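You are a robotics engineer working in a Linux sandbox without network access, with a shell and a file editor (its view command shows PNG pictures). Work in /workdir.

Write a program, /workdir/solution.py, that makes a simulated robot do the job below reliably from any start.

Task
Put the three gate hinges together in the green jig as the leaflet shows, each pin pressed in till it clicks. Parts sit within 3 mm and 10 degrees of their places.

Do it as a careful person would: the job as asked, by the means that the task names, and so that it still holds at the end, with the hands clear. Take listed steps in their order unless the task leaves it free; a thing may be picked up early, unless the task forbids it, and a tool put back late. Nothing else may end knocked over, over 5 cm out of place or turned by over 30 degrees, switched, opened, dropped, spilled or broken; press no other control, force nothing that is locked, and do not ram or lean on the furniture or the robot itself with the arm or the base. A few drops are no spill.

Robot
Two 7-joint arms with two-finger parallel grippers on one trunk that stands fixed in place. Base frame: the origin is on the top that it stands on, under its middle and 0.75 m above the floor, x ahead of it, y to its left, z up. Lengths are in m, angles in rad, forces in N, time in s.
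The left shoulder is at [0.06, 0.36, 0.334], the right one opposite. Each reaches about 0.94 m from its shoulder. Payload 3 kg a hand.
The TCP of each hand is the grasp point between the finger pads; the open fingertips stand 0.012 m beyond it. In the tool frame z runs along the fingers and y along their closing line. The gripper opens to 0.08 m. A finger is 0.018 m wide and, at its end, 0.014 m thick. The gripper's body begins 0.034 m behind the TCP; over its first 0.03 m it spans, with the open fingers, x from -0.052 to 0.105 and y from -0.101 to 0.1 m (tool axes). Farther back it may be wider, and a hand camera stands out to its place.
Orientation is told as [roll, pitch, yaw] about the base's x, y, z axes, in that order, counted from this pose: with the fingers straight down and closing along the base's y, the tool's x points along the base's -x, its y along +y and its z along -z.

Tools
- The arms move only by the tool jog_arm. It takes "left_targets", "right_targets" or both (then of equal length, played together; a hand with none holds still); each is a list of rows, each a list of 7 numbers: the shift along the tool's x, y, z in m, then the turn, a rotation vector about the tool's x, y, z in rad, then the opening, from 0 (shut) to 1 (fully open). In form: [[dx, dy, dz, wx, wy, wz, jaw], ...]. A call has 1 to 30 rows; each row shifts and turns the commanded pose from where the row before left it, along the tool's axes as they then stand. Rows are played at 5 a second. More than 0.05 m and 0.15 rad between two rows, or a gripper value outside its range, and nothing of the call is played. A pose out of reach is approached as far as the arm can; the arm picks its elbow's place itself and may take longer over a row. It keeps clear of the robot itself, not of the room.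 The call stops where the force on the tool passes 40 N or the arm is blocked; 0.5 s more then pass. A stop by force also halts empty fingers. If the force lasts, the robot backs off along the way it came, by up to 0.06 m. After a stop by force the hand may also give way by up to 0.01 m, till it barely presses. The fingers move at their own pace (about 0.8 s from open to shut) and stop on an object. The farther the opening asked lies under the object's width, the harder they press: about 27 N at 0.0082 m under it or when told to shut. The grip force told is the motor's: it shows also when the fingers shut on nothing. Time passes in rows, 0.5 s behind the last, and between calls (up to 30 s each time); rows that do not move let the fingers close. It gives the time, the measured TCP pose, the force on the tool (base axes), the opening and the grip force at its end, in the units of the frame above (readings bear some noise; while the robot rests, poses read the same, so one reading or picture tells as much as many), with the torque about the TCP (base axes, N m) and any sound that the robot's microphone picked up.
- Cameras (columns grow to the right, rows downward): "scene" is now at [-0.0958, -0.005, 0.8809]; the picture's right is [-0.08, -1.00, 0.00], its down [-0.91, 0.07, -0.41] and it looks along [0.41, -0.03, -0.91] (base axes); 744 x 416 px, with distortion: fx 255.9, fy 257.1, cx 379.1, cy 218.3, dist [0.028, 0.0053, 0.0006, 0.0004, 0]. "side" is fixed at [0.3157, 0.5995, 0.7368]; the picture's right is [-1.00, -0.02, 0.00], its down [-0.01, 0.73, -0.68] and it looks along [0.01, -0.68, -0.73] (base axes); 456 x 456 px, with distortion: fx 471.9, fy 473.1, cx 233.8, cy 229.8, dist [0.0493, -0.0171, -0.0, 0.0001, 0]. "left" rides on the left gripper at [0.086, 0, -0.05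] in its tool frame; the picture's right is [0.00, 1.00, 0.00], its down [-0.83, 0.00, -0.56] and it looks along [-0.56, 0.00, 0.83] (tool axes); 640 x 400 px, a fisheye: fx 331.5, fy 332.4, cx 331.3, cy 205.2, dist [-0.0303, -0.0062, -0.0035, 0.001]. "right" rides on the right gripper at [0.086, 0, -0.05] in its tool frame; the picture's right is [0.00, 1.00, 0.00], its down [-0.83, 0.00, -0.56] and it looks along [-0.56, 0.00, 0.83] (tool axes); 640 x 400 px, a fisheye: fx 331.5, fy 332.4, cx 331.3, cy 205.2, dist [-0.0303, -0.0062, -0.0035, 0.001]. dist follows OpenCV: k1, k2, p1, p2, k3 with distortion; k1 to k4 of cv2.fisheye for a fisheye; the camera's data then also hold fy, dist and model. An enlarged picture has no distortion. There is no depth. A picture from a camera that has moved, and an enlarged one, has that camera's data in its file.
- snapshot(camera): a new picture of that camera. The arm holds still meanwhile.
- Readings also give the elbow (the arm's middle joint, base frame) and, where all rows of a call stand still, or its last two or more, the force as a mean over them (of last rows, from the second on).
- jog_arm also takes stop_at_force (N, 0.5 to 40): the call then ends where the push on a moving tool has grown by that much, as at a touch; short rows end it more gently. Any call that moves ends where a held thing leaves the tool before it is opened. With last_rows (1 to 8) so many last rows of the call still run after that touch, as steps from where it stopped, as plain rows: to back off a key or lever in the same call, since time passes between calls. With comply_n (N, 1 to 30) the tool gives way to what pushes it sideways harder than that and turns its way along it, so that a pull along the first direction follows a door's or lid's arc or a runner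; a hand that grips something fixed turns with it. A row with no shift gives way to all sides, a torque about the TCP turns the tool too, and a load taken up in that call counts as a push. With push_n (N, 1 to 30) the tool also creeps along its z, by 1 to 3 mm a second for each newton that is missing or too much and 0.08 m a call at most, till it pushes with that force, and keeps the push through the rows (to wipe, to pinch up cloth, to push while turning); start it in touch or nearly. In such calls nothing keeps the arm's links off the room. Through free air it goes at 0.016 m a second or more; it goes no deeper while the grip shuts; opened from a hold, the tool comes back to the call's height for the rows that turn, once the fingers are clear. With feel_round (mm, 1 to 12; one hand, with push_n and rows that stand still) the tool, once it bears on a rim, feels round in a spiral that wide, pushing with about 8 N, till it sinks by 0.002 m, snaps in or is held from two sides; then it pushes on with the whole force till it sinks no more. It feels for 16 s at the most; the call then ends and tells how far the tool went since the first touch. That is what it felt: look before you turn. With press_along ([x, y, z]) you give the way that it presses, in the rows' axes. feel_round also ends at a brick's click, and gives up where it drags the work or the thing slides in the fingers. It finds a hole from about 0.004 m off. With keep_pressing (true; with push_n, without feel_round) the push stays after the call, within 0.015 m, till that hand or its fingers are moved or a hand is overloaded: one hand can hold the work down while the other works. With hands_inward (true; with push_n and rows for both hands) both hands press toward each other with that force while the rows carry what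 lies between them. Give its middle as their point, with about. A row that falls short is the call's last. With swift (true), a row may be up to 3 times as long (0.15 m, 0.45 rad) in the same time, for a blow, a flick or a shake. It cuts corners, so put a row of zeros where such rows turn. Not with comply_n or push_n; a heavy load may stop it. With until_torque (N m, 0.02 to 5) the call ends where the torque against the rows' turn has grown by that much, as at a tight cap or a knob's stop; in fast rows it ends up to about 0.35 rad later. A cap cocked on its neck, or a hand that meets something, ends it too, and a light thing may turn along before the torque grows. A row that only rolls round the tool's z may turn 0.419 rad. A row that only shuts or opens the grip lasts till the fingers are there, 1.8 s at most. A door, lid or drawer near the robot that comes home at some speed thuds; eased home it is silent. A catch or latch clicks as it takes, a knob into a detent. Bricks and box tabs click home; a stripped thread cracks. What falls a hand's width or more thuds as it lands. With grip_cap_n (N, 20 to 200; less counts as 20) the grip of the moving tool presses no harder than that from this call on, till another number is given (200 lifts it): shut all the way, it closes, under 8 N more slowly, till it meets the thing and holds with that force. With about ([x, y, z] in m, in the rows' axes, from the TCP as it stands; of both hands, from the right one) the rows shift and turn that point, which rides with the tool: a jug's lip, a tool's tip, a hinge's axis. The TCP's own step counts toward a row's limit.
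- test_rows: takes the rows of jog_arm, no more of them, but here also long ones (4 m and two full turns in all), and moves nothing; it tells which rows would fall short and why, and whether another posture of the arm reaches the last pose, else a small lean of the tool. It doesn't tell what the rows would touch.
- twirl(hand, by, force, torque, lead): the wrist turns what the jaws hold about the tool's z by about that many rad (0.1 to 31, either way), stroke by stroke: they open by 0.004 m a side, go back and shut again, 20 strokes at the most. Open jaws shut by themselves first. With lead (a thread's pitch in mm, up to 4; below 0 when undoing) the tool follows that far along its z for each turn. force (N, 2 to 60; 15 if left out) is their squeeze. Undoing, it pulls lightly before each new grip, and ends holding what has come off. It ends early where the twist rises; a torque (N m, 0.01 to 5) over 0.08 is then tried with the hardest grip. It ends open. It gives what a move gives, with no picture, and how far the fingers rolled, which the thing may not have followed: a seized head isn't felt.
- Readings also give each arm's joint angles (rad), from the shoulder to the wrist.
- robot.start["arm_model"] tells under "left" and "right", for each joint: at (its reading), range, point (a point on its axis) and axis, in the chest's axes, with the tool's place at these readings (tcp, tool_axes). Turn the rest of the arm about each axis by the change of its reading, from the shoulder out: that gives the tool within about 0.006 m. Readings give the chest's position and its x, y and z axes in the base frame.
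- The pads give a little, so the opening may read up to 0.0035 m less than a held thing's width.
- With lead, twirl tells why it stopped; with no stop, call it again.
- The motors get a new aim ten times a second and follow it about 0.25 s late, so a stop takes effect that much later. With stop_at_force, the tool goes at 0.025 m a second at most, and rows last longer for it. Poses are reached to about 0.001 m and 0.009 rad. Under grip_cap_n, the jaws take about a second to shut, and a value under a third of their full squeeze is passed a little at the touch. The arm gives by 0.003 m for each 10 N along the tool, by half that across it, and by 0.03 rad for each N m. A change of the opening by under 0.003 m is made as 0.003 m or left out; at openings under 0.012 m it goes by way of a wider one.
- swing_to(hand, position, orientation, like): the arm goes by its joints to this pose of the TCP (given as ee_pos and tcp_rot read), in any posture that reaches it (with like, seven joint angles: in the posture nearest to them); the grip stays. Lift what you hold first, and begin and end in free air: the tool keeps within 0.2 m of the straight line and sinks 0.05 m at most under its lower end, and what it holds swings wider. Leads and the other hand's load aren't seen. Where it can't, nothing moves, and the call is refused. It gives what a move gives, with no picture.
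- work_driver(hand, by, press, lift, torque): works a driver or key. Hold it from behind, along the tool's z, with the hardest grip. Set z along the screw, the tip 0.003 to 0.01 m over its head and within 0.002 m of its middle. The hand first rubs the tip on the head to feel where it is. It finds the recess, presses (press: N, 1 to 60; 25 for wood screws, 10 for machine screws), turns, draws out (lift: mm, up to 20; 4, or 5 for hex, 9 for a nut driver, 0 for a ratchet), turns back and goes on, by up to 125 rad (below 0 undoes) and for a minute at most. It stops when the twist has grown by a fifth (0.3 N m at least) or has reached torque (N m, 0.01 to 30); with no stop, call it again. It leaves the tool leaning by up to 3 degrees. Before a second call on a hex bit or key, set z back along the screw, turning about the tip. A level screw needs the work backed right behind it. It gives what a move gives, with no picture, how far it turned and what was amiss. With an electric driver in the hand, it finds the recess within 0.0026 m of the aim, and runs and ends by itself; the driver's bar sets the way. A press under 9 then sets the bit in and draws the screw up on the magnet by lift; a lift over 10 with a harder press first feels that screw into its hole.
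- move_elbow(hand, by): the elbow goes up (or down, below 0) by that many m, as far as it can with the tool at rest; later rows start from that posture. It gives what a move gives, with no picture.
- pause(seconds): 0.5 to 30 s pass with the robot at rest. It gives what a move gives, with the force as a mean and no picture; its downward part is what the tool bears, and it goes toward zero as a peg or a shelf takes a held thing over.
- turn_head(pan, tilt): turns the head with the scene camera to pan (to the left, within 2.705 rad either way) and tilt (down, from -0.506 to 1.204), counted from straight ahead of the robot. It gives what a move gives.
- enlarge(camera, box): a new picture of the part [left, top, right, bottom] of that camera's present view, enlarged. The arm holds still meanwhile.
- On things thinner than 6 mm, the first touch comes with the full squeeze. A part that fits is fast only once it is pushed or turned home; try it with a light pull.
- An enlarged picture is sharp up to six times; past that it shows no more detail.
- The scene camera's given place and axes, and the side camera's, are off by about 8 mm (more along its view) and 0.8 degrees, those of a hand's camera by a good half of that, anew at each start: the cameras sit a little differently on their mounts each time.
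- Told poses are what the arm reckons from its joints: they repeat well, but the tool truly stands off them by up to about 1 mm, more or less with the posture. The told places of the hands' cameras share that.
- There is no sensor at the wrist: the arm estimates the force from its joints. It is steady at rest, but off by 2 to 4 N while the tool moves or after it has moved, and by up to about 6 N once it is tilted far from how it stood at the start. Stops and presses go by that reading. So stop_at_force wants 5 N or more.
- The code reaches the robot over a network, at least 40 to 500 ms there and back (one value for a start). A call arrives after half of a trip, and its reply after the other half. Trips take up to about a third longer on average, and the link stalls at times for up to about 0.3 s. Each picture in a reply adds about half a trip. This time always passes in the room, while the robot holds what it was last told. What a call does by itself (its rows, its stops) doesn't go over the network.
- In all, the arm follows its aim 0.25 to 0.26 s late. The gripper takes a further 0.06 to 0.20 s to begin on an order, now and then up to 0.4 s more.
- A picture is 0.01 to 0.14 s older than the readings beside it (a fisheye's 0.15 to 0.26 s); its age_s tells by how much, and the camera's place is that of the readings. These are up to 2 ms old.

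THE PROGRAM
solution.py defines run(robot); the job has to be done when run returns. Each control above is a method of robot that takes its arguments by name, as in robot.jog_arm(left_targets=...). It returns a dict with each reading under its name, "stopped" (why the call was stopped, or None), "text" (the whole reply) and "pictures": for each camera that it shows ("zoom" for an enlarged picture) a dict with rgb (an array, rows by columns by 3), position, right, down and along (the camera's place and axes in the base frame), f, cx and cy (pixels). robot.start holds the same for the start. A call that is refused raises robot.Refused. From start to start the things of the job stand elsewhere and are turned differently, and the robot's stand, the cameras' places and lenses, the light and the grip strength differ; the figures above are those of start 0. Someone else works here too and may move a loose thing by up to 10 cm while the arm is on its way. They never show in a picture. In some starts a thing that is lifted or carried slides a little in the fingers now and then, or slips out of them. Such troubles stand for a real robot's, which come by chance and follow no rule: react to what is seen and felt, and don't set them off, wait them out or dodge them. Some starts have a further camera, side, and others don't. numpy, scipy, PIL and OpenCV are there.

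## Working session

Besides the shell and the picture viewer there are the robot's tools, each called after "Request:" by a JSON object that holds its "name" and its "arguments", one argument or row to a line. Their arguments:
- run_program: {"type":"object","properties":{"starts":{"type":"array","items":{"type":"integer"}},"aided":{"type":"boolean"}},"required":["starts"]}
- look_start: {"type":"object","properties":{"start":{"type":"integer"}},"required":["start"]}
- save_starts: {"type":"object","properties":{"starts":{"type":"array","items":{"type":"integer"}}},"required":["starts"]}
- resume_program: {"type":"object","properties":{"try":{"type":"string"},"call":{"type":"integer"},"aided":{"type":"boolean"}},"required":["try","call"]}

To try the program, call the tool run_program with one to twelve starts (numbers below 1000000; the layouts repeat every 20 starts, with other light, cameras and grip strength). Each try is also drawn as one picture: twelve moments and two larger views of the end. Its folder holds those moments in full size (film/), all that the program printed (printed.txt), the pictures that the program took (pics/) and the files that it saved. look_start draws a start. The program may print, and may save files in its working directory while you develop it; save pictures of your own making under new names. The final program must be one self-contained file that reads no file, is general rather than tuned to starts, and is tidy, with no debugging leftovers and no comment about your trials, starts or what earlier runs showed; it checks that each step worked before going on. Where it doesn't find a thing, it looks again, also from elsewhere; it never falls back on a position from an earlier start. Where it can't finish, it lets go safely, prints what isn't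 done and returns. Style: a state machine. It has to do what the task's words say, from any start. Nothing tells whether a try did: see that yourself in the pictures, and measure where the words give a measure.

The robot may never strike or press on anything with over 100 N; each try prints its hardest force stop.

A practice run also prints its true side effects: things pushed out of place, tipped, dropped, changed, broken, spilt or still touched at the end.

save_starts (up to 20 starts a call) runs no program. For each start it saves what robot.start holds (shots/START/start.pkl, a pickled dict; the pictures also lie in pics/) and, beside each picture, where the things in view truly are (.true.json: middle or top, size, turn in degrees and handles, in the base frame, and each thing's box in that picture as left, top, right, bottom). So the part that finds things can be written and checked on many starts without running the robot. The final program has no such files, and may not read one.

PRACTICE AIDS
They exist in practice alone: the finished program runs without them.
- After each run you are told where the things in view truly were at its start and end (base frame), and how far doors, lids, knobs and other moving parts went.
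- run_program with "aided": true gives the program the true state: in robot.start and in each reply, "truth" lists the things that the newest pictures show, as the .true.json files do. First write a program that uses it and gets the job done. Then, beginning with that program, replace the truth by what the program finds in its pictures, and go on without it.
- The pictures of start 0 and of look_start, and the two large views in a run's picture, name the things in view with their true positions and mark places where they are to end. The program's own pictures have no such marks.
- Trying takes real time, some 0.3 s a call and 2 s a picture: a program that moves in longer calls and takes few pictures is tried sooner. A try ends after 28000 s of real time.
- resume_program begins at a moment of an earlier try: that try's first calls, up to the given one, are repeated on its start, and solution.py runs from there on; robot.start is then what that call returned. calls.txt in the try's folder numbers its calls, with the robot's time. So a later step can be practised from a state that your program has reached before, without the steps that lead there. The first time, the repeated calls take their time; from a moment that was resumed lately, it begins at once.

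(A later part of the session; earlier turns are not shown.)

Request:
{"name": "run_program", "arguments": {
  "starts": [3,4,5,6,7,8,9,10],
  "aided": true
}}

```text
start 3: the program ran to its end; ended at 573 s after 347 calls; force stops 0; side effects: none; picture: runs/016_start3/film.png
truly, at the start (base frame, m): hinge jig middle [0.268, -0.075, 0.014], turned -5.0 degrees; small lower leaf middle [0.231, 0.106, 0.032], turned -95.0 degrees; small nylon washer middle [0.21, -0.411, 0.023], turned -85.0 degrees; small upper leaf middle [0.375, 0.235, 0.039], turned -95.0 degrees; medium lower leaf middle [0.246, 0.246, 0.036], turned -95.0 degrees; medium nylon washer middle [0.2, -0.291, 0.023], turned -85.0 degrees; medium upper leaf middle [0.366, 0.165, 0.043], turned -95.0 degrees; large lower leaf middle [0.244, 0.176, 0.039], turned -95.0 degrees; large nylon washer middle [0.205, -0.351, 0.023], turned -85.0 degrees; large upper leaf middle [0.356, 0.096, 0.048], turned -95.0 degrees; small hinge pin middle [0.285, -0.345, 0.037], turned 5.0 degrees; medium hinge pin middle [0.29, -0.405, 0.037], turned 5.0 degrees; large hinge pin middle [0.28, -0.285, 0.037], turned 5.0 degrees; hinge leaflet middle [0.541, -0.084, 0.133], turned -92.0 degrees; hinge pin board middle [0.245, -0.348, 0.014], turned -85.0 degrees; hinge leaf board middle [0.3, 0.171, 0.006], turned -95.0 degrees
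truly, at the end (base frame, m): hinge jig middle [0.268, -0.075, 0.014], turned -5.0 degrees; small lower leaf middle [0.184, -0.061, 0.033], turned -5.0 degrees; small nylon washer middle [0.182, -0.082, 0.057], turned -133.0 degrees; small upper leaf middle [0.18, -0.104, 0.087], turned -5.0 degrees; medium lower leaf middle [0.269, -0.066, 0.037], turned -4.0 degrees; medium nylon washer middle [0.267, -0.09, 0.064], turned -115.0 degrees; medium upper leaf middle [0.265, -0.116, 0.098], turned -5.0 degrees; large lower leaf middle [0.354, -0.07, 0.04], turned -5.0 degrees; large nylon washer middle [0.352, -0.098, 0.071], turned -96.0 degrees; large upper leaf middle [0.349, -0.127, 0.109], turned -5.0 degrees; small hinge pin middle [0.182, -0.082, 0.058], turned 5.0 degrees; medium hinge pin middle [0.268, -0.09, 0.065], turned 25.0 degrees; large hinge pin middle [0.352, -0.098, 0.072], turned 24.0 degrees

start 4: the program ran to its end; ended at 440 s after 326 calls; force stops 0; side effects: none; picture: runs/016_start4/film.png
truly, at the start (base frame, m): hinge jig middle [0.27, -0.046, 0.014], turned 37.0 degrees; small lower leaf middle [0.237, 0.197, 0.032], turned -91.0 degrees; small nylon washer middle [0.306, -0.41, 0.023], turned -56.0 degrees; small upper leaf middle [0.373, 0.334, 0.039], turned -91.0 degrees; medium lower leaf middle [0.244, 0.337, 0.036], turned -91.0 degrees; medium nylon washer middle [0.239, -0.311, 0.023], turned -56.0 degrees; medium upper leaf middle [0.368, 0.264, 0.043], turned -91.0 degrees; large lower leaf middle [0.246, 0.267, 0.039], turned -91.0 degrees; large nylon washer middle [0.272, -0.361, 0.023], turned -56.0 degrees; large upper leaf middle [0.363, 0.195, 0.048], turned -91.0 degrees; small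 hinge pin middle [0.338, -0.315, 0.037], turned 34.0 degrees; medium hinge pin middle [0.372, -0.365, 0.037], turned 34.0 degrees; large hinge pin middle [0.305, -0.266, 0.037], turned 34.0 degrees; hinge leaflet middle [0.58, -0.09, 0.133], turned -97.0 degrees; hinge pin board middle [0.305, -0.338, 0.014], turned -56.0 degrees; hinge leaf board middle [0.303, 0.266, 0.006], turned -91.0 degrees
truly, at the end (base frame, m): hinge jig middle [0.27, -0.046, 0.014], turned 37.0 degrees; small lower leaf middle [0.198, -0.092, 0.033], turned 37.0 degrees; small nylon washer middle [0.211, -0.109, 0.057], turned -53.0 degrees; small upper leaf middle [0.224, -0.126, 0.086], turned 36.0 degrees; medium lower leaf middle [0.264, -0.038, 0.037], turned 37.0 degrees; medium nylon washer middle [0.279, -0.058, 0.064], turned -13.0 degrees; medium upper leaf middle [0.294, -0.078, 0.098], turned 37.0 degrees; large lower leaf middle [0.331, 0.015, 0.04], turned 37.0 degrees; large nylon washer middle [0.348, -0.008, 0.071], turned -14.0 degrees; large upper leaf middle [0.365, -0.031, 0.109], turned 37.0 degrees; small hinge pin middle [0.211, -0.109, 0.058], turned 26.0 degrees; medium hinge pin middle [0.279, -0.058, 0.065], turned 46.0 degrees; large hinge pin middle [0.348, -0.008, 0.072], turned 46.0 degrees

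start 5: the program ran to its end; ended at 442 s after 346 calls; force stops 0; side effects: none; picture: runs/016_start5/film.png
truly, at the start (base frame, m): hinge jig middle [0.24, -0.015, 0.014], turned 78.0 degrees; small lower leaf middle [0.251, 0.18, 0.032], turned -90.0 degrees; small nylon washer middle [0.263, -0.394, 0.023], turned -67.0 degrees; small upper leaf middle [0.384, 0.32, 0.039], turned -90.0 degrees; medium lower leaf middle [0.254, 0.32, 0.036], turned -90.0 degrees; medium nylon washer middle [0.216, -0.284, 0.023], turned -67.0 degrees; medium upper leaf middle [0.38, 0.25, 0.043], turned -90.0 degrees; large lower leaf middle [0.258, 0.25, 0.039], turned -90.0 degrees; large nylon washer middle [0.24, -0.339, 0.023], turned -67.0 degrees; large upper leaf middle [0.377, 0.18, 0.048], turned -90.0 degrees; small hinge pin middle [0.313, -0.307, 0.037], turned 23.0 degrees; medium hinge pin middle [0.337, -0.362, 0.037], turned 23.0 degrees; large hinge pin middle [0.289, -0.252, 0.037], turned 23.0 degrees; hinge leaflet middle [0.572, 0.079, 0.133], turned -94.0 degrees; hinge leaf board middle [0.315, 0.25, 0.006], turned -90.0 degrees
truly, at the end (base frame, m): hinge jig middle [0.24, -0.015, 0.014], turned 78.0 degrees; small lower leaf middle [0.216, -0.097, 0.033], turned 78.0 degrees; small nylon washer middle [0.236, -0.102, 0.057], turned -52.0 degrees; small upper leaf middle [0.258, -0.106, 0.086], turned 79.0 degrees; medium lower leaf middle [0.231, -0.012, 0.037], turned 78.0 degrees; medium nylon washer middle [0.255, -0.018, 0.064], turned -89.0 degrees; medium upper leaf middle [0.279, -0.024, 0.098], turned 77.0 degrees; large lower leaf middle [0.245, 0.071, 0.04], turned 78.0 degrees; large nylon washer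 middle [0.272, 0.065, 0.071], turned -18.0 degrees; large upper leaf middle [0.301, 0.059, 0.109], turned 78.0 degrees; small hinge pin middle [0.237, -0.102, 0.058], turned 27.0 degrees; medium hinge pin middle [0.255, -0.018, 0.065], turned 28.0 degrees; large hinge pin middle [0.273, 0.065, 0.072], turned 48.0 degrees

start 6: the program crashed; ended at 375 s after 270 calls; force stops 0; side effects: none; picture: runs/016_start6/film.png
truly, at the start (base frame, m): hinge jig middle [0.205, -0.073, 0.014], turned -20.0 degrees; small lower leaf middle [0.14, 0.11, 0.032], turned -95.0 degrees; small nylon washer middle [0.18, -0.437, 0.023], turned -94.0 degrees; small upper leaf middle [0.284, 0.239, 0.039], turned -95.0 degrees; medium lower leaf middle [0.155, 0.249, 0.036], turned -95.0 degrees; medium nylon washer middle [0.187, -0.318, 0.023], turned -94.0 degrees; medium upper leaf middle [0.275, 0.169, 0.043], turned -95.0 degrees; large lower leaf middle [0.153, 0.179, 0.039], turned -95.0 degrees; large nylon washer middle [0.184, -0.377, 0.023], turned -94.0 degrees; large upper leaf middle [0.266, 0.1, 0.048], turned -95.0 degrees; small hinge pin middle [0.264, -0.382, 0.037], turned -4.0 degrees; medium hinge pin middle [0.26, -0.442, 0.037], turned -4.0 degrees; large hinge pin middle [0.267, -0.322, 0.037], turned -4.0 degrees; hinge leaflet middle [0.473, -0.101, 0.133], turned -91.0 degrees; hinge leaf board middle [0.21, 0.175, 0.006], turned -95.0 degrees
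truly, at the end (base frame, m): hinge jig middle [0.205, -0.073, 0.014], turned -20.0 degrees; small lower leaf middle [0.127, -0.038, 0.033], turned -19.0 degrees; small nylon washer middle [0.12, -0.058, 0.057], turned -72.0 degrees; small upper leaf middle [0.284, 0.239, 0.039], turned -95.0 degrees; medium lower leaf middle [0.209, -0.063, 0.037], turned -20.0 degrees; medium nylon washer middle [0.201, -0.087, 0.064], turned 171.0 degrees; medium upper leaf middle [0.275, 0.169, 0.043], turned -95.0 degrees; large lower leaf middle [0.289, -0.09, 0.04], turned -19.0 degrees; large nylon washer middle [0.184, -0.377, 0.023], turned -94.0 degrees; large upper leaf middle [0.266, 0.1, 0.048], turned -95.0 degrees; small hinge pin middle [0.12, -0.058, 0.058], turned -29.0 degrees; medium hinge pin middle [0.201, -0.087, 0.065], turned -109.0 degrees; large hinge pin middle [0.281, -0.116, 0.072], turned 11.0 degrees; hinge pin board middle [0.224, -0.38, 0.014], turned -94.0 degrees; hinge leaflet middle [0.473, -0.101, 0.133], turned -91.0 degrees
                                                                                                                                                                                                                                                                                                                                                                                                                                                                                                                                                                                                                                                                                                                                                                                                 
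Traceback (most recent call last):
  File "solution.py", line 1153, in run
    try: job.do(p); break
         ~~~~~~^^^
  File "solution.py", line 1115, in do
    self.check_held(hand,part,grip,'lift')
    ~~~~~~~~~~~~~~~^^^^^^^^^^^^^^^^^^^^^^^
  File "solution.py", line 1092, in check_held
    self.eyes.whole(hand); self.learn(); note('LOST',where,part.name,self.tr(part)); raise Trouble('lost')
                                                                                     ^^^^^^^^^^^^^^^^^^^^^
<run_path>.Trouble: lost

During handling of the above exception, another exception occurred:

Traceback (most recent call last):
  File "solution.py", line 1189, in run
    try: _run(spy)
         ~~~~^^^^^
  File "solution.py", line 1157, in run
    p.frame=true_part(job.truth,p); job.look_round(h,p.frame[:3,3]); note('NOW',job.tr(p))
                                    ~~~~~~~~~~~~~~^^^^^^^^^^^^^^^^^
  File "solution.py", line 1050, in look_round
    self.view_from(hand,[tool_down(np.clip(place[0]+.03,.3,.4),place[1],z,yaw,.6) for yaw in (0,.4,-.4) for z in (.24,.28)])
    ~~~~~~~~~~~~~~^^^^^^^^^^^^^^^^^^^^^^^^^^^^^^^^^^^^^^^^^^^^^^^^^^^^^^^^^^^^^^^^^^^^^^^^^^^^^^^^^^^^^^^^^^^^^^^^^^^^^^^^^^
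  File "solution.py", line 1005, in view_from
    self.pilot.take_up(self.pilot.stances(hand, tools)); self.rig.call('pause',seconds=.5)
    ~~~~~~~~~~~~~~~~~~^^^^^^^^^^^^^^^^^^^^^^^^^^^^^^^^^
  File "solution.py", line 933, in take_up
    raise trouble
<run_path>.Trouble: no posture reaches the place

start 7: the program ran to its end; ended at 509 s after 347 calls; force stops 0; side effects: none; picture: runs/016_start7/film.png
truly, at the start (base frame, m): hinge jig middle [0.317, -0.014, 0.014], turned 80.0 degrees; small lower leaf middle [0.229, 0.222, 0.032], turned -102.0 degrees; small nylon washer middle [0.226, -0.374, 0.023], turned -87.0 degrees; small upper leaf middle [0.388, 0.331, 0.039], turned -102.0 degrees; medium lower leaf middle [0.261, 0.358, 0.036], turned -102.0 degrees; medium nylon washer middle [0.22, -0.254, 0.023], turned -87.0 degrees; medium upper leaf middle [0.37, 0.263, 0.043], turned -102.0 degrees; large lower leaf middle [0.25, 0.289, 0.039], turned -102.0 degrees; large nylon washer middle [0.223, -0.314, 0.023], turned -87.0 degrees; large upper leaf middle [0.352, 0.196, 0.048], turned -102.0 degrees; small hinge pin middle [0.303, -0.31, 0.037], turned 3.0 degrees; medium hinge pin middle [0.306, -0.37, 0.037], turned 3.0 degrees; large hinge pin middle [0.3, -0.25, 0.037], turned 3.0 degrees; hinge leaflet middle [0.566, -0.107, 0.133], turned -85.0 degrees; hinge leaf board middle [0.306, 0.277, 0.006], turned -102.0 degrees; hinge pin board middle [0.263, -0.312, 0.014], turned -87.0 degrees
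truly, at the end (base frame, m): hinge jig middle [0.317, -0.015, 0.014], turned 80.0 degrees; small lower leaf middle [0.297, -0.097, 0.033], turned 80.0 degrees; small nylon washer middle [0.317, -0.102, 0.057], turned -71.0 degrees; small upper leaf middle [0.339, -0.105, 0.087], turned 80.0 degrees; medium lower leaf middle [0.308, -0.012, 0.037], turned 81.0 degrees; medium nylon washer middle [0.332, -0.017, 0.064], turned -61.0 degrees; medium upper leaf middle [0.357, -0.021, 0.098], turned 80.0 degrees; large lower leaf middle [0.318, 0.071, 0.04], turned 80.0 degrees; large nylon washer middle [0.346, 0.066, 0.071], turned -28.0 degrees; large upper leaf middle [0.375, 0.061, 0.109], turned 81.0 degrees; small hinge pin middle [0.318, -0.101, 0.058], turned 13.0 degrees; medium hinge pin middle [0.332, -0.017, 0.065], turned 31.0 degrees; large hinge pin middle [0.346, 0.066, 0.072], turned 30.0 degrees

start 8: the program ran to its end; ended at 476 s after 339 calls; force stops 0; side effects: none; picture: runs/016_start8/film.png
truly, at the start (base frame, m): hinge jig middle [0.374, -0.187, 0.014], turned -86.0 degrees; small lower leaf middle [0.234, 0.063, 0.032], turned -98.0 degrees; small nylon washer middle [0.287, -0.521, 0.023], turned -84.0 degrees; small upper leaf middle [0.384, 0.184, 0.039], turned -98.0 degrees; medium lower leaf middle [0.256, 0.201, 0.036], turned -98.0 degrees; medium nylon washer middle [0.275, -0.402, 0.023], turned -84.0 degrees; medium upper leaf middle [0.372, 0.115, 0.043], turned -98.0 degrees; large lower leaf middle [0.25, 0.131, 0.039], turned -98.0 degrees; large nylon washer middle [0.281, -0.462, 0.023], turned -84.0 degrees; large upper leaf middle [0.359, 0.046, 0.048], turned -98.0 degrees; small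 hinge pin middle [0.36, -0.454, 0.037], turned 6.0 degrees; medium hinge pin middle [0.366, -0.513, 0.037], turned 6.0 degrees; large hinge pin middle [0.354, -0.394, 0.037], turned 6.0 degrees; hinge leaflet middle [0.58, -0.14, 0.133], turned -91.0 degrees; hinge leaf board middle [0.307, 0.124, 0.006], turned -98.0 degrees; hinge pin board middle [0.321, -0.458, 0.014], turned -84.0 degrees
truly, at the end (base frame, m): hinge jig middle [0.374, -0.187, 0.014], turned -86.0 degrees; small lower leaf middle [0.374, -0.101, 0.033], turned -86.0 degrees; small nylon washer middle [0.354, -0.103, 0.057], turned -17.0 degrees; small upper leaf middle [0.331, -0.104, 0.086], turned -86.0 degrees; medium lower leaf middle [0.384, -0.186, 0.037], turned -87.0 degrees; medium nylon washer middle [0.359, -0.187, 0.064], turned -57.0 degrees; medium upper leaf middle [0.334, -0.189, 0.098], turned -86.0 degrees; large lower leaf middle [0.392, -0.271, 0.04], turned -87.0 degrees; large nylon washer middle [0.365, -0.272, 0.071], turned -156.0 degrees; large upper leaf middle [0.336, -0.274, 0.109], turned -86.0 degrees; small hinge pin middle [0.353, -0.103, 0.058], turned 125.0 degrees; medium hinge pin middle [0.359, -0.187, 0.065], turned 44.0 degrees; large hinge pin middle [0.365, -0.272, 0.072], turned 22.0 degrees

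start 9: the program ran to its end; ended at 497 s after 365 calls; force stops 0; side effects: none; picture: runs/016_start9/film.png
truly, at the start (base frame, m): hinge jig middle [0.323, 0.024, 0.014], turned -175.0 degrees; small lower leaf middle [0.233, 0.168, 0.032], turned -94.0 degrees; small nylon washer middle [0.201, -0.344, 0.023], turned -93.0 degrees; small upper leaf middle [0.376, 0.298, 0.039], turned -94.0 degrees; medium lower leaf middle [0.247, 0.308, 0.036], turned -94.0 degrees; medium nylon washer middle [0.208, -0.224, 0.023], turned -93.0 degrees; medium upper leaf middle [0.367, 0.229, 0.043], turned -94.0 degrees; large lower leaf middle [0.245, 0.238, 0.039], turned -94.0 degrees; large nylon washer middle [0.204, -0.284, 0.023], turned -93.0 degrees; large upper leaf middle [0.359, 0.159, 0.048], turned -94.0 degrees; small hinge pin middle [0.284, -0.288, 0.037], turned -3.0 degrees; medium hinge pin middle [0.281, -0.348, 0.037], turned -3.0 degrees; large hinge pin middle [0.287, -0.228, 0.037], turned -3.0 degrees; hinge leaflet middle [0.579, -0.051, 0.133], turned -87.0 degrees; hinge leaf board middle [0.302, 0.233, 0.006], turned -94.0 degrees
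truly, at the end (base frame, m): hinge jig middle [0.323, 0.024, 0.014], turned -175.0 degrees; small lower leaf middle [0.409, 0.024, 0.033], turned -175.0 degrees; small nylon washer middle [0.407, 0.045, 0.057], turned -167.0 degrees; small upper leaf middle [0.405, 0.067, 0.086], turned -176.0 degrees; medium lower leaf middle [0.324, 0.014, 0.037], turned -175.0 degrees; medium nylon washer middle [0.322, 0.038, 0.064], turned -48.0 degrees; medium upper leaf middle [0.32, 0.063, 0.098], turned -175.0 degrees; large lower leaf middle [0.24, 0.003, 0.04], turned -175.0 degrees; large nylon washer middle [0.238, 0.031, 0.071], turned -166.0 degrees; large upper leaf middle [0.235, 0.06, 0.109], turned -175.0 degrees; small hinge pin middle [0.407, 0.045, 0.058], turned 35.0 degrees; medium hinge pin middle [0.322, 0.038, 0.065], turned 35.0 degrees; large hinge pin middle [0.237, 0.031, 0.072], turned 15.0 degrees

start 10: the program ran to its end; ended at 458 s after 330 calls; force stops 0; side effects: none; picture: runs/016_start10/film.png
truly, at the start (base frame, m): hinge jig middle [0.261, -0.144, 0.014], turned -173.0 degrees; small lower leaf middle [0.235, 0.118, 0.032], turned -91.0 degrees; small nylon washer middle [0.261, -0.423, 0.023], turned -106.0 degrees; small upper leaf middle [0.372, 0.254, 0.039], turned -91.0 degrees; medium lower leaf middle [0.242, 0.258, 0.036], turned -91.0 degrees; medium nylon washer middle [0.295, -0.308, 0.023], turned -106.0 degrees; medium upper leaf middle [0.366, 0.184, 0.043], turned -91.0 degrees; large lower leaf middle [0.244, 0.187, 0.039], turned -91.0 degrees; large nylon washer middle [0.278, -0.366, 0.023], turned -106.0 degrees; large upper leaf middle [0.361, 0.114, 0.048], turned -91.0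 degrees; small hinge pin middle [0.355, -0.388, 0.037], turned -16.0 degrees; medium hinge pin middle [0.338, -0.445, 0.037], turned -16.0 degrees; large hinge pin middle [0.371, -0.33, 0.037], turned -16.0 degrees; hinge leaflet middle [0.545, -0.136, 0.133], turned -91.0 degrees; hinge leaf board middle [0.301, 0.186, 0.006], turned -91.0 degrees; hinge pin board middle [0.316, -0.377, 0.014], turned -106.0 degrees
truly, at the end (base frame, m): hinge jig middle [0.261, -0.144, 0.014], turned -172.0 degrees; small lower leaf middle [0.346, -0.139, 0.033], turned -174.0 degrees; small nylon washer middle [0.344, -0.118, 0.057], turned -83.0 degrees; small upper leaf middle [0.342, -0.097, 0.087], turned -173.0 degrees; medium lower leaf middle [0.263, -0.154, 0.037], turned -173.0 degrees; medium nylon washer middle [0.259, -0.129, 0.064], turned -102.0 degrees; medium upper leaf middle [0.257, -0.104, 0.098], turned -173.0 degrees; large lower leaf middle [0.178, -0.168, 0.04], turned -173.0 degrees; large nylon washer middle [0.175, -0.141, 0.071], turned -104.0 degrees; large upper leaf middle [0.171, -0.112, 0.109], turned -172.0 degrees; small hinge pin middle [0.344, -0.118, 0.058], turned 37.0 degrees; medium hinge pin middle [0.26, -0.129, 0.065], turned 38.0 degrees; large hinge pin middle [0.175, -0.14, 0.072], turned -23.0 degrees
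```

```bash
cd /workdir; grep -hE "REFUSED|TROUBLE|LOST|MOVED|NOT THERE|NOW|40 N|refused|free way|in miss 1[48]|pressed 28|heard: [^s]" runs/016_start*/printed.txt | cut -c1-200 | head -50; grep -c "heard: snap" runs/016_start*/printed.txt; grep -h "real time" runs/016*/printed.txt; grep -H "# held" runs/01[56]_start*/printed.txt | awk '{gsub(/[\[\]|]/," "); if (sqrt($3*$3+$4*$4+$5*$5)>1.6 || sqrt($6*$6+$7*$7+$8*$8)>1.5 || $10<0.4) print}' | cut -c1-150
```

```text
  [113] swing_to REFUSED it found no way there; nothing moved {'position': [0.271, 0.143, 0.29], 'like': [0.067, 0.236, 1.279, 2.082, 2.471, -0.366, -2.68]}
  [115] swing_to REFUSED it found no way there; nothing moved {'position': [0.271, 0.143, 0.29], 'like': [0.067, 0.236, 1.279, 2.082, 2.471, -0.366, -2.68]}
  [117] swing_to REFUSED it found no way there; nothing moved {'position': [0.271, 0.143, 0.29], 'like': [0.067, 0.236, 1.279, 2.082, 2.471, -0.366, -2.68]}
  [119] swing_to REFUSED it found no way there; nothing moved {'position': [0.271, 0.143, 0.29], 'like': [0.067, 0.236, 1.279, 2.082, 2.471, -0.366, -2.68]}
  [62] swing_to REFUSED it found no way there; nothing moved {'position': [0.334, 0.153, 0.125], 'like': [-1.29, 1.127, 1.564, 2.837, -1.499, 1.043, -1.179]}
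  [64] swing_to REFUSED it found no way there; nothing moved {'position': [0.315, 0.143, 0.139], 'like': [-1.381, 1.234, 1.556, 2.908, -1.56, 0.993, -1.256]}
  [66] swing_to REFUSED it found no way there; nothing moved {'position': [0.315, 0.143, 0.139], 'like': [-1.381, 1.234, 1.556, 2.908, -1.56, 0.993, -1.256]}
  [68] swing_to REFUSED it found no way there; nothing moved {'position': [0.315, 0.143, 0.139], 'like': [-1.381, 1.234, 1.556, 2.908, -1.56, 0.993, -1.256]}
  [70] swing_to REFUSED it found no way there; nothing moved {'position': [0.315, 0.143, 0.139], 'like': [-1.381, 1.234, 1.556, 2.908, -1.56, 0.993, -1.256]}
  [72] swing_to REFUSED it found no way there; nothing moved {'position': [0.315, 0.143, 0.139], 'like': [-1.381, 1.234, 1.556, 2.908, -1.56, 0.993, -1.256]}
# swing_to was refused: it found no way there; nothing moved
  [74] swing_to REFUSED it found no way there; nothing moved {'position': [0.21, 0.108, 0.095], 'like': [-0.972, 1.501, 1.453, 2.917, -1.67, 1.476, -1.283]}
  [76] swing_to REFUSED it found no way there; nothing moved {'position': [0.21, 0.108, 0.095], 'like': [-0.972, 1.501, 1.453, 2.917, -1.67, 1.476, -1.283]}
# swing_to was refused: it found no way there; nothing moved
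  [88] swing_to REFUSED it found no way there; nothing moved {'position': [0.182, -0.082, 0.084], 'like': [1.336, 0.246, -0.032, 2.525, 0.006, 0.384, -0.363]}
  [90] swing_to REFUSED it found no way there; nothing moved {'position': [0.182, -0.082, 0.084], 'like': [1.336, 0.246, -0.032, 2.525, 0.006, 0.384, -0.363]}
# in miss 14 [0.5 0.3 4.2 | 0.2 -0.4 0.3]
  [72] swing_to REFUSED it found no way there; nothing moved {'position': [0.21, -0.109, 0.085], 'like': [1.343, 0.306, -0.074, 2.424, 0.053, 0.41, 0.288]}
  [74] swing_to REFUSED it found no way there; nothing moved {'position': [0.21, -0.109, 0.085], 'like': [1.343, 0.306, -0.074, 2.424, 0.053, 0.41, 0.288]}
# pressed 28 [1.6 -2.8 -1.6 | -0.3 0.0 0.2]
# in miss 14 [-0.4 0.3 3.3 | 0.2 0.0 0.2]
  [71] swing_to REFUSED it found no way there; nothing moved {'position': [0.236, -0.101, 0.085], 'like': [1.32, 0.312, -0.103, 2.416, 0.075, 0.414, 0.936]}
  [72] swing_to REFUSED it found no way there; nothing moved {'position': [0.297, -0.019, 0.1], 'like': [1.651, 0.268, -0.772, 2.601, -1.292, -0.048, 0.234]}
  [74] swing_to REFUSED it found no way there; nothing moved {'position': [0.236, -0.101, 0.085], 'like': [1.32, 0.312, -0.103, 2.416, 0.075, 0.414, 0.936]}
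# LOST lift medium lower leaf {'name': 'medium lower leaf', 'centre': [0.252, 0.321, 0.036], 'size': [0.024, 0.073, 0.049], 'yaw': -87.0, 'tilt': 0, 'foot_top_z': [0.011, 0.06]}
# TROUBLE medium lower leaf lost
# NOW {'name': 'medium lower leaf', 'centre': [0.252, 0.321, 0.036], 'size': [0.024, 0.073, 0.049], 'yaw': -87.0, 'tilt': 0, 'foot_top_z': [0.011, 0.06]}
# in miss 14 [-0.1 -0.4 22.2 | 0.0 -0.0 0.1]
# in miss 18 [-0.4 0.5 3.7 | 0.0 -0.0 0.1]
# in miss 14 [0.3 -0.2 3.9 | -0.0 0.1 -0.1]
  [71] swing_to REFUSED it found no way there; nothing moved {'position': [0.278, -0.065, 0.12], 'like': [1.215, 0.249, -0.33, 2.491, -1.517, -0.126, 0.702]}
  [215] swing_to REFUSED it found no way there; nothing moved {'position': [0.319, -0.062, 0.168], 'like': [0.115, -0.236, 0.961, 2.842, 1.16, 0.169, -2.406]}
  [217] swing_to REFUSED it found no way there; nothing moved {'position': [0.319, -0.062, 0.168], 'like': [0.115, -0.236, 0.961, 2.842, 1.16, 0.169, -2.406]}
# in miss 14 [0.7 0.1 6.1 | 0.3 -0.0 -0.3]
# in miss 18 [0.9 0.4 5.9 | 0.1 -0.1 0.3]
# LOST lift large washer {'name': 'large nylon washer', 'centre': [0.184, -0.377, 0.023], 'size': [0.026, 0.027, 0.005], 'yaw': -94.0, 'tilt': 0, 'foot_top_z': [0.02, 0.025]}
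# TROUBLE large washer lost
    self.eyes.whole(hand); self.learn(); note('LOST',where,part.name,self.tr(part)); raise Trouble('lost')
    p.frame=true_part(job.truth,p); job.look_round(h,p.frame[:3,3]); note('NOW',job.tr(p))
# LOST carry small lower leaf {'name': 'small lower leaf', 'centre': [0.295, -0.053, 0.033], 'size': [0.021, 0.063, 0.042], 'yaw': 107.0, 'tilt': 0, 'foot_top_z': [0.012, 0.054]}
# TROUBLE small lower leaf lost
# NOW {'name': 'small lower leaf', 'centre': [0.295, -0.053, 0.033], 'size': [0.021, 0.063, 0.042], 'yaw': 107.0, 'tilt': 0, 'foot_top_z': [0.012, 0.054]}
# pressed 28 [1.7 -1.6 -0.8 | -0.1 -0.2 0.4]
# in miss 14 [-0.2 0.3 3.3 | -0.0 -0.0 0.0]
  [113] swing_to REFUSED it found no way there; nothing moved {'position': [0.356, -0.21, 0.212], 'like': [1.756, 0.278, -1.798, 2.658, 1.108, 1.656, -3.308]}
  [115] swing_to REFUSED it found no way there; nothing moved {'position': [0.356, -0.21, 0.212], 'like': [1.756, 0.278, -1.798, 2.658, 1.108, 1.656, -3.308]}
  [117] swing_to REFUSED it found no way there; nothing moved {'position': [0.356, -0.21, 0.212], 'like': [1.756, 0.278, -1.798, 2.658, 1.108, 1.656, -3.308]}
# pressed 28 [1.3 0.6 -0.1 | 0.4 0.0 0.0]
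  [256] swing_to REFUSED it found no way there; nothing moved {'position': [0.444, -0.392, 0.108], 'like': [-0.79, 0.145, 0.941, 2.742, 1.489, -0.126, -1.27]}
  [258] swing_to REFUSED it found no way there; nothing moved {'position': [0.444, -0.392, 0.108], 'like': [-0.79, 0.145, 0.941, 2.742, 1.489, -0.126, -1.27]}
runs/016_start10/printed.txt:3
runs/016_start3/printed.txt:3
runs/016_start4/printed.txt:3
runs/016_start5/printed.txt:3
runs/016_start6/printed.txt:3
runs/016_start7/printed.txt:3
runs/016_start8/printed.txt:3
runs/016_start9/printed.txt:3
real time 671 s
real time 766 s
real time 650 s
real time 632 s
real time 532 s
real time 722 s
real time 693 s
real time 732 s
runs/016_start10/printed.txt:# held  0.1 -0.1 -0.1   -0.1 -0.1 -0.0  q 0.19 at  0.9 1.1 0.5   0.0 0.0 0.0 
runs/016_start10/printed.txt:# held  0.4 -0.1 0.6   -0.0 -0.4 0.0  q 0.36 at  -0.1 0.5 8.0   0.0 0.0 0.0 
runs/016_start10/printed.txt:# held  0.2 -0.0 0.0   -0.0 -0.2 0.0  q 0.31 at  0.1 0.7 7.5   0.0 0.0 0.0 
runs/016_start10/printed.txt:# held  0.0 -0.1 0.0   -0.0 0.1 -0.0  q 0.32 at  0.1 0.7 7.6   0.0 0.0 0.0 
runs/016_start5/printed.txt:# held  0.3 0.1 0.3   0.1 -0.4 -2.7  q 0.28 at  -0.4 0.7 0.4   0.0 0.0 0.0 
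runs/016_start5/printed.txt:# held  -0.6 0.2 0.6   0.2 -0.0 -0.4  q 0.39 at  -1.1 1.1 1.0   0.0 0.0 0.0 
runs/016_start5/printed.txt:# held  -0.4 0.0 0.5   0.0 0.3 0.7  q 0.33 at  -0.7 -1.7 1.0   0.0 0.0 0.0 
runs/016_start5/printed.txt:# held  -0.1 0.1 0.9   -0.0 0.4 -0.8  q 0.34 at  -1.0 -1.6 1.8   0.0 0.0 0.0 
runs/016_start6/printed.txt:# held  0.0 -0.0 0.0   0.0 0.1 -0.0  q 0.07 at  10.1 -0.0 54.7   0.0 0.0 0.0 
runs/016_start6/printed.txt:# held  4.8 -0.2 8.0   -0.1 -1.7 0.0  q 0.07 at  15.0 -0.2 62.6   0.0 0.0 0.0 
runs/016_start7/printed.txt:# held  0.1 0.0 0.6   -0.0 -0.2 0.8  q 0.16 at  1.4 -0.2 0.2   0.0 0.0 0.0 
runs/016_start7/printed.txt:# held  4.1 0.1 13.9   0.1 -3.8 -0.8  q 0.21 at  7.8 -0.1 14.2   0.0 0.0 0.0 
runs/016_start7/printed.txt:# held  -0.2 -0.2 -0.1   -0.0 -0.1 -0.6  q 0.34 at  -0.0 0.6 -0.3   0.0 0.0 0.0 
runs/016_start7/printed.txt:# held  -0.6 0.1 0.2   -0.1 -0.8 -1.5  q 0.69 at  -1.1 0.1 0.4   0.0 0.0 0.0 
runs/016_start9/printed.txt:# held  0.3 -0.0 1.0   -0.0 -1.2 -1.8  q 0.21 at  0.9 0.9 0.6   0.0 0.0 0.0 
runs/016_start9/printed.txt:# held  1.4 -0.6 11.8   -1.0 -6.0 1.6  q 0.27 at  5.9 -0.2 12.6   0.0 0.0 0.0 
runs/016_start9/printed.txt:# held  -0.1 -0.1 -0.6   -0.0 0.1 0.0  q 0.31 at  0.2 0.6 -0.6   0.0 0.0 0.0 
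```

```bash
cd /workdir && awk '/===== large washer/,0' runs/016_start6/printed.txt | cut -c1-250 | head -30
```

```text
===== large washer
# grip left 6 cost 3.07 slack -2
  [255] 361s jog_arm l  p[0.2036, -0.0923, 0.1204] r[0.009, -0.452, 2.182] F[0.1, 0.3, -3.1] w0.0405 
  [256] 364s swing_to l  p[0.2949, -0.4162, 0.2311] r[0.269, -0.028, 2.988] F[3.2, 0.5, -3.2] w0.0405 dq 0.02 
  [257] 365s swing_to l  p[0.1917, -0.378, 0.0777] r[-0.004, -0.363, 3.072] F[-0.2, -1.3, -1.9] w0.0405 dq 0.01 
  [258] 366s pause l {'seconds': 0.5} p[0.192, -0.3778, 0.0776] r[-0.002, -0.362, 3.07] F[0.2, -1.0, -1.8] w0.0405 
# stored [-1.7 0.0 0.3 | -0.1 0.1 -0.0] q 0.53
  [260] 367s jog_arm l {'stop_at_force': 8} p[0.192, -0.3778, 0.0776] r[-0.002, -0.362, 3.07] F[0.3, -1.1, -1.8] w0.0405 left hand out of reach, approached as far as the arm can: row 1 (row 1: the arm would meet the robot's body; short by 0.01 m and 
# stored [-0.2 -0.0 -0.0 | -0.1 0.1 -0.0] q 0.56
# grip miss [-2.5 0.3 -49.6 | -0.1 0.3 0.1]
  [262] 369s jog_arm l  p[0.192, -0.3778, 0.0775] r[-0.002, -0.362, 3.07] F[0.3, -1.1, -1.7] w0.0 
  [263] 371s jog_arm l  p[0.1916, -0.3773, 0.1278] r[-0.002, -0.362, 3.07] F[-0.9, 0.5, -1.3] w0.0 
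# held [0.0 -0.0 0.0 | 0.0 0.1 -0.0] q 0.07 at [10.1 -0.0 54.7 | 0.0 0.0 0.0]
# held [4.8 -0.2 8.0 | -0.1 -1.7 0.0] q 0.07 at [15.0 -0.2 62.6 | 0.0 0.0 0.0]
# LOST lift large washer {'name': 'large nylon washer', 'centre': [0.184, -0.377, 0.023], 'size': [0.026, 0.027, 0.005], 'yaw': -94.0, 'tilt': 0, 'foot_top_z': [0.02, 0.025]}
# TROUBLE large washer lost
  [267] 373s jog_arm l  p[0.1914, -0.3773, 0.1274] r[-0.002, -0.363, 3.07] F[-0.9, 0.6, -1.3] w0.0399 
  [268] 374s pause l {'seconds': 1.0} p[0.1914, -0.3773, 0.1274] r[-0.002, -0.363, 3.07] F[-0.9, 0.7, -1.2] w0.0399 
real time 532 s
                                                                                                                                                                                                                                                          
Traceback (most recent call last):
  File "solution.py", line 1153, in run
    try: job.do(p); break
         ~~~~~~^^^
  File "solution.py", line 1115, in do
    self.check_held(hand,part,grip,'lift')
    ~~~~~~~~~~~~~~~^^^^^^^^^^^^^^^^^^^^^^^
  File "solution.py", line 1092, in check_held
    self.eyes.whole(hand); self.learn(); note('LOST',where,part.name,self.tr(part)); raise Trouble('lost')
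                                                                                     ^^^^^^^^^^^^^^^^^^^^^
```

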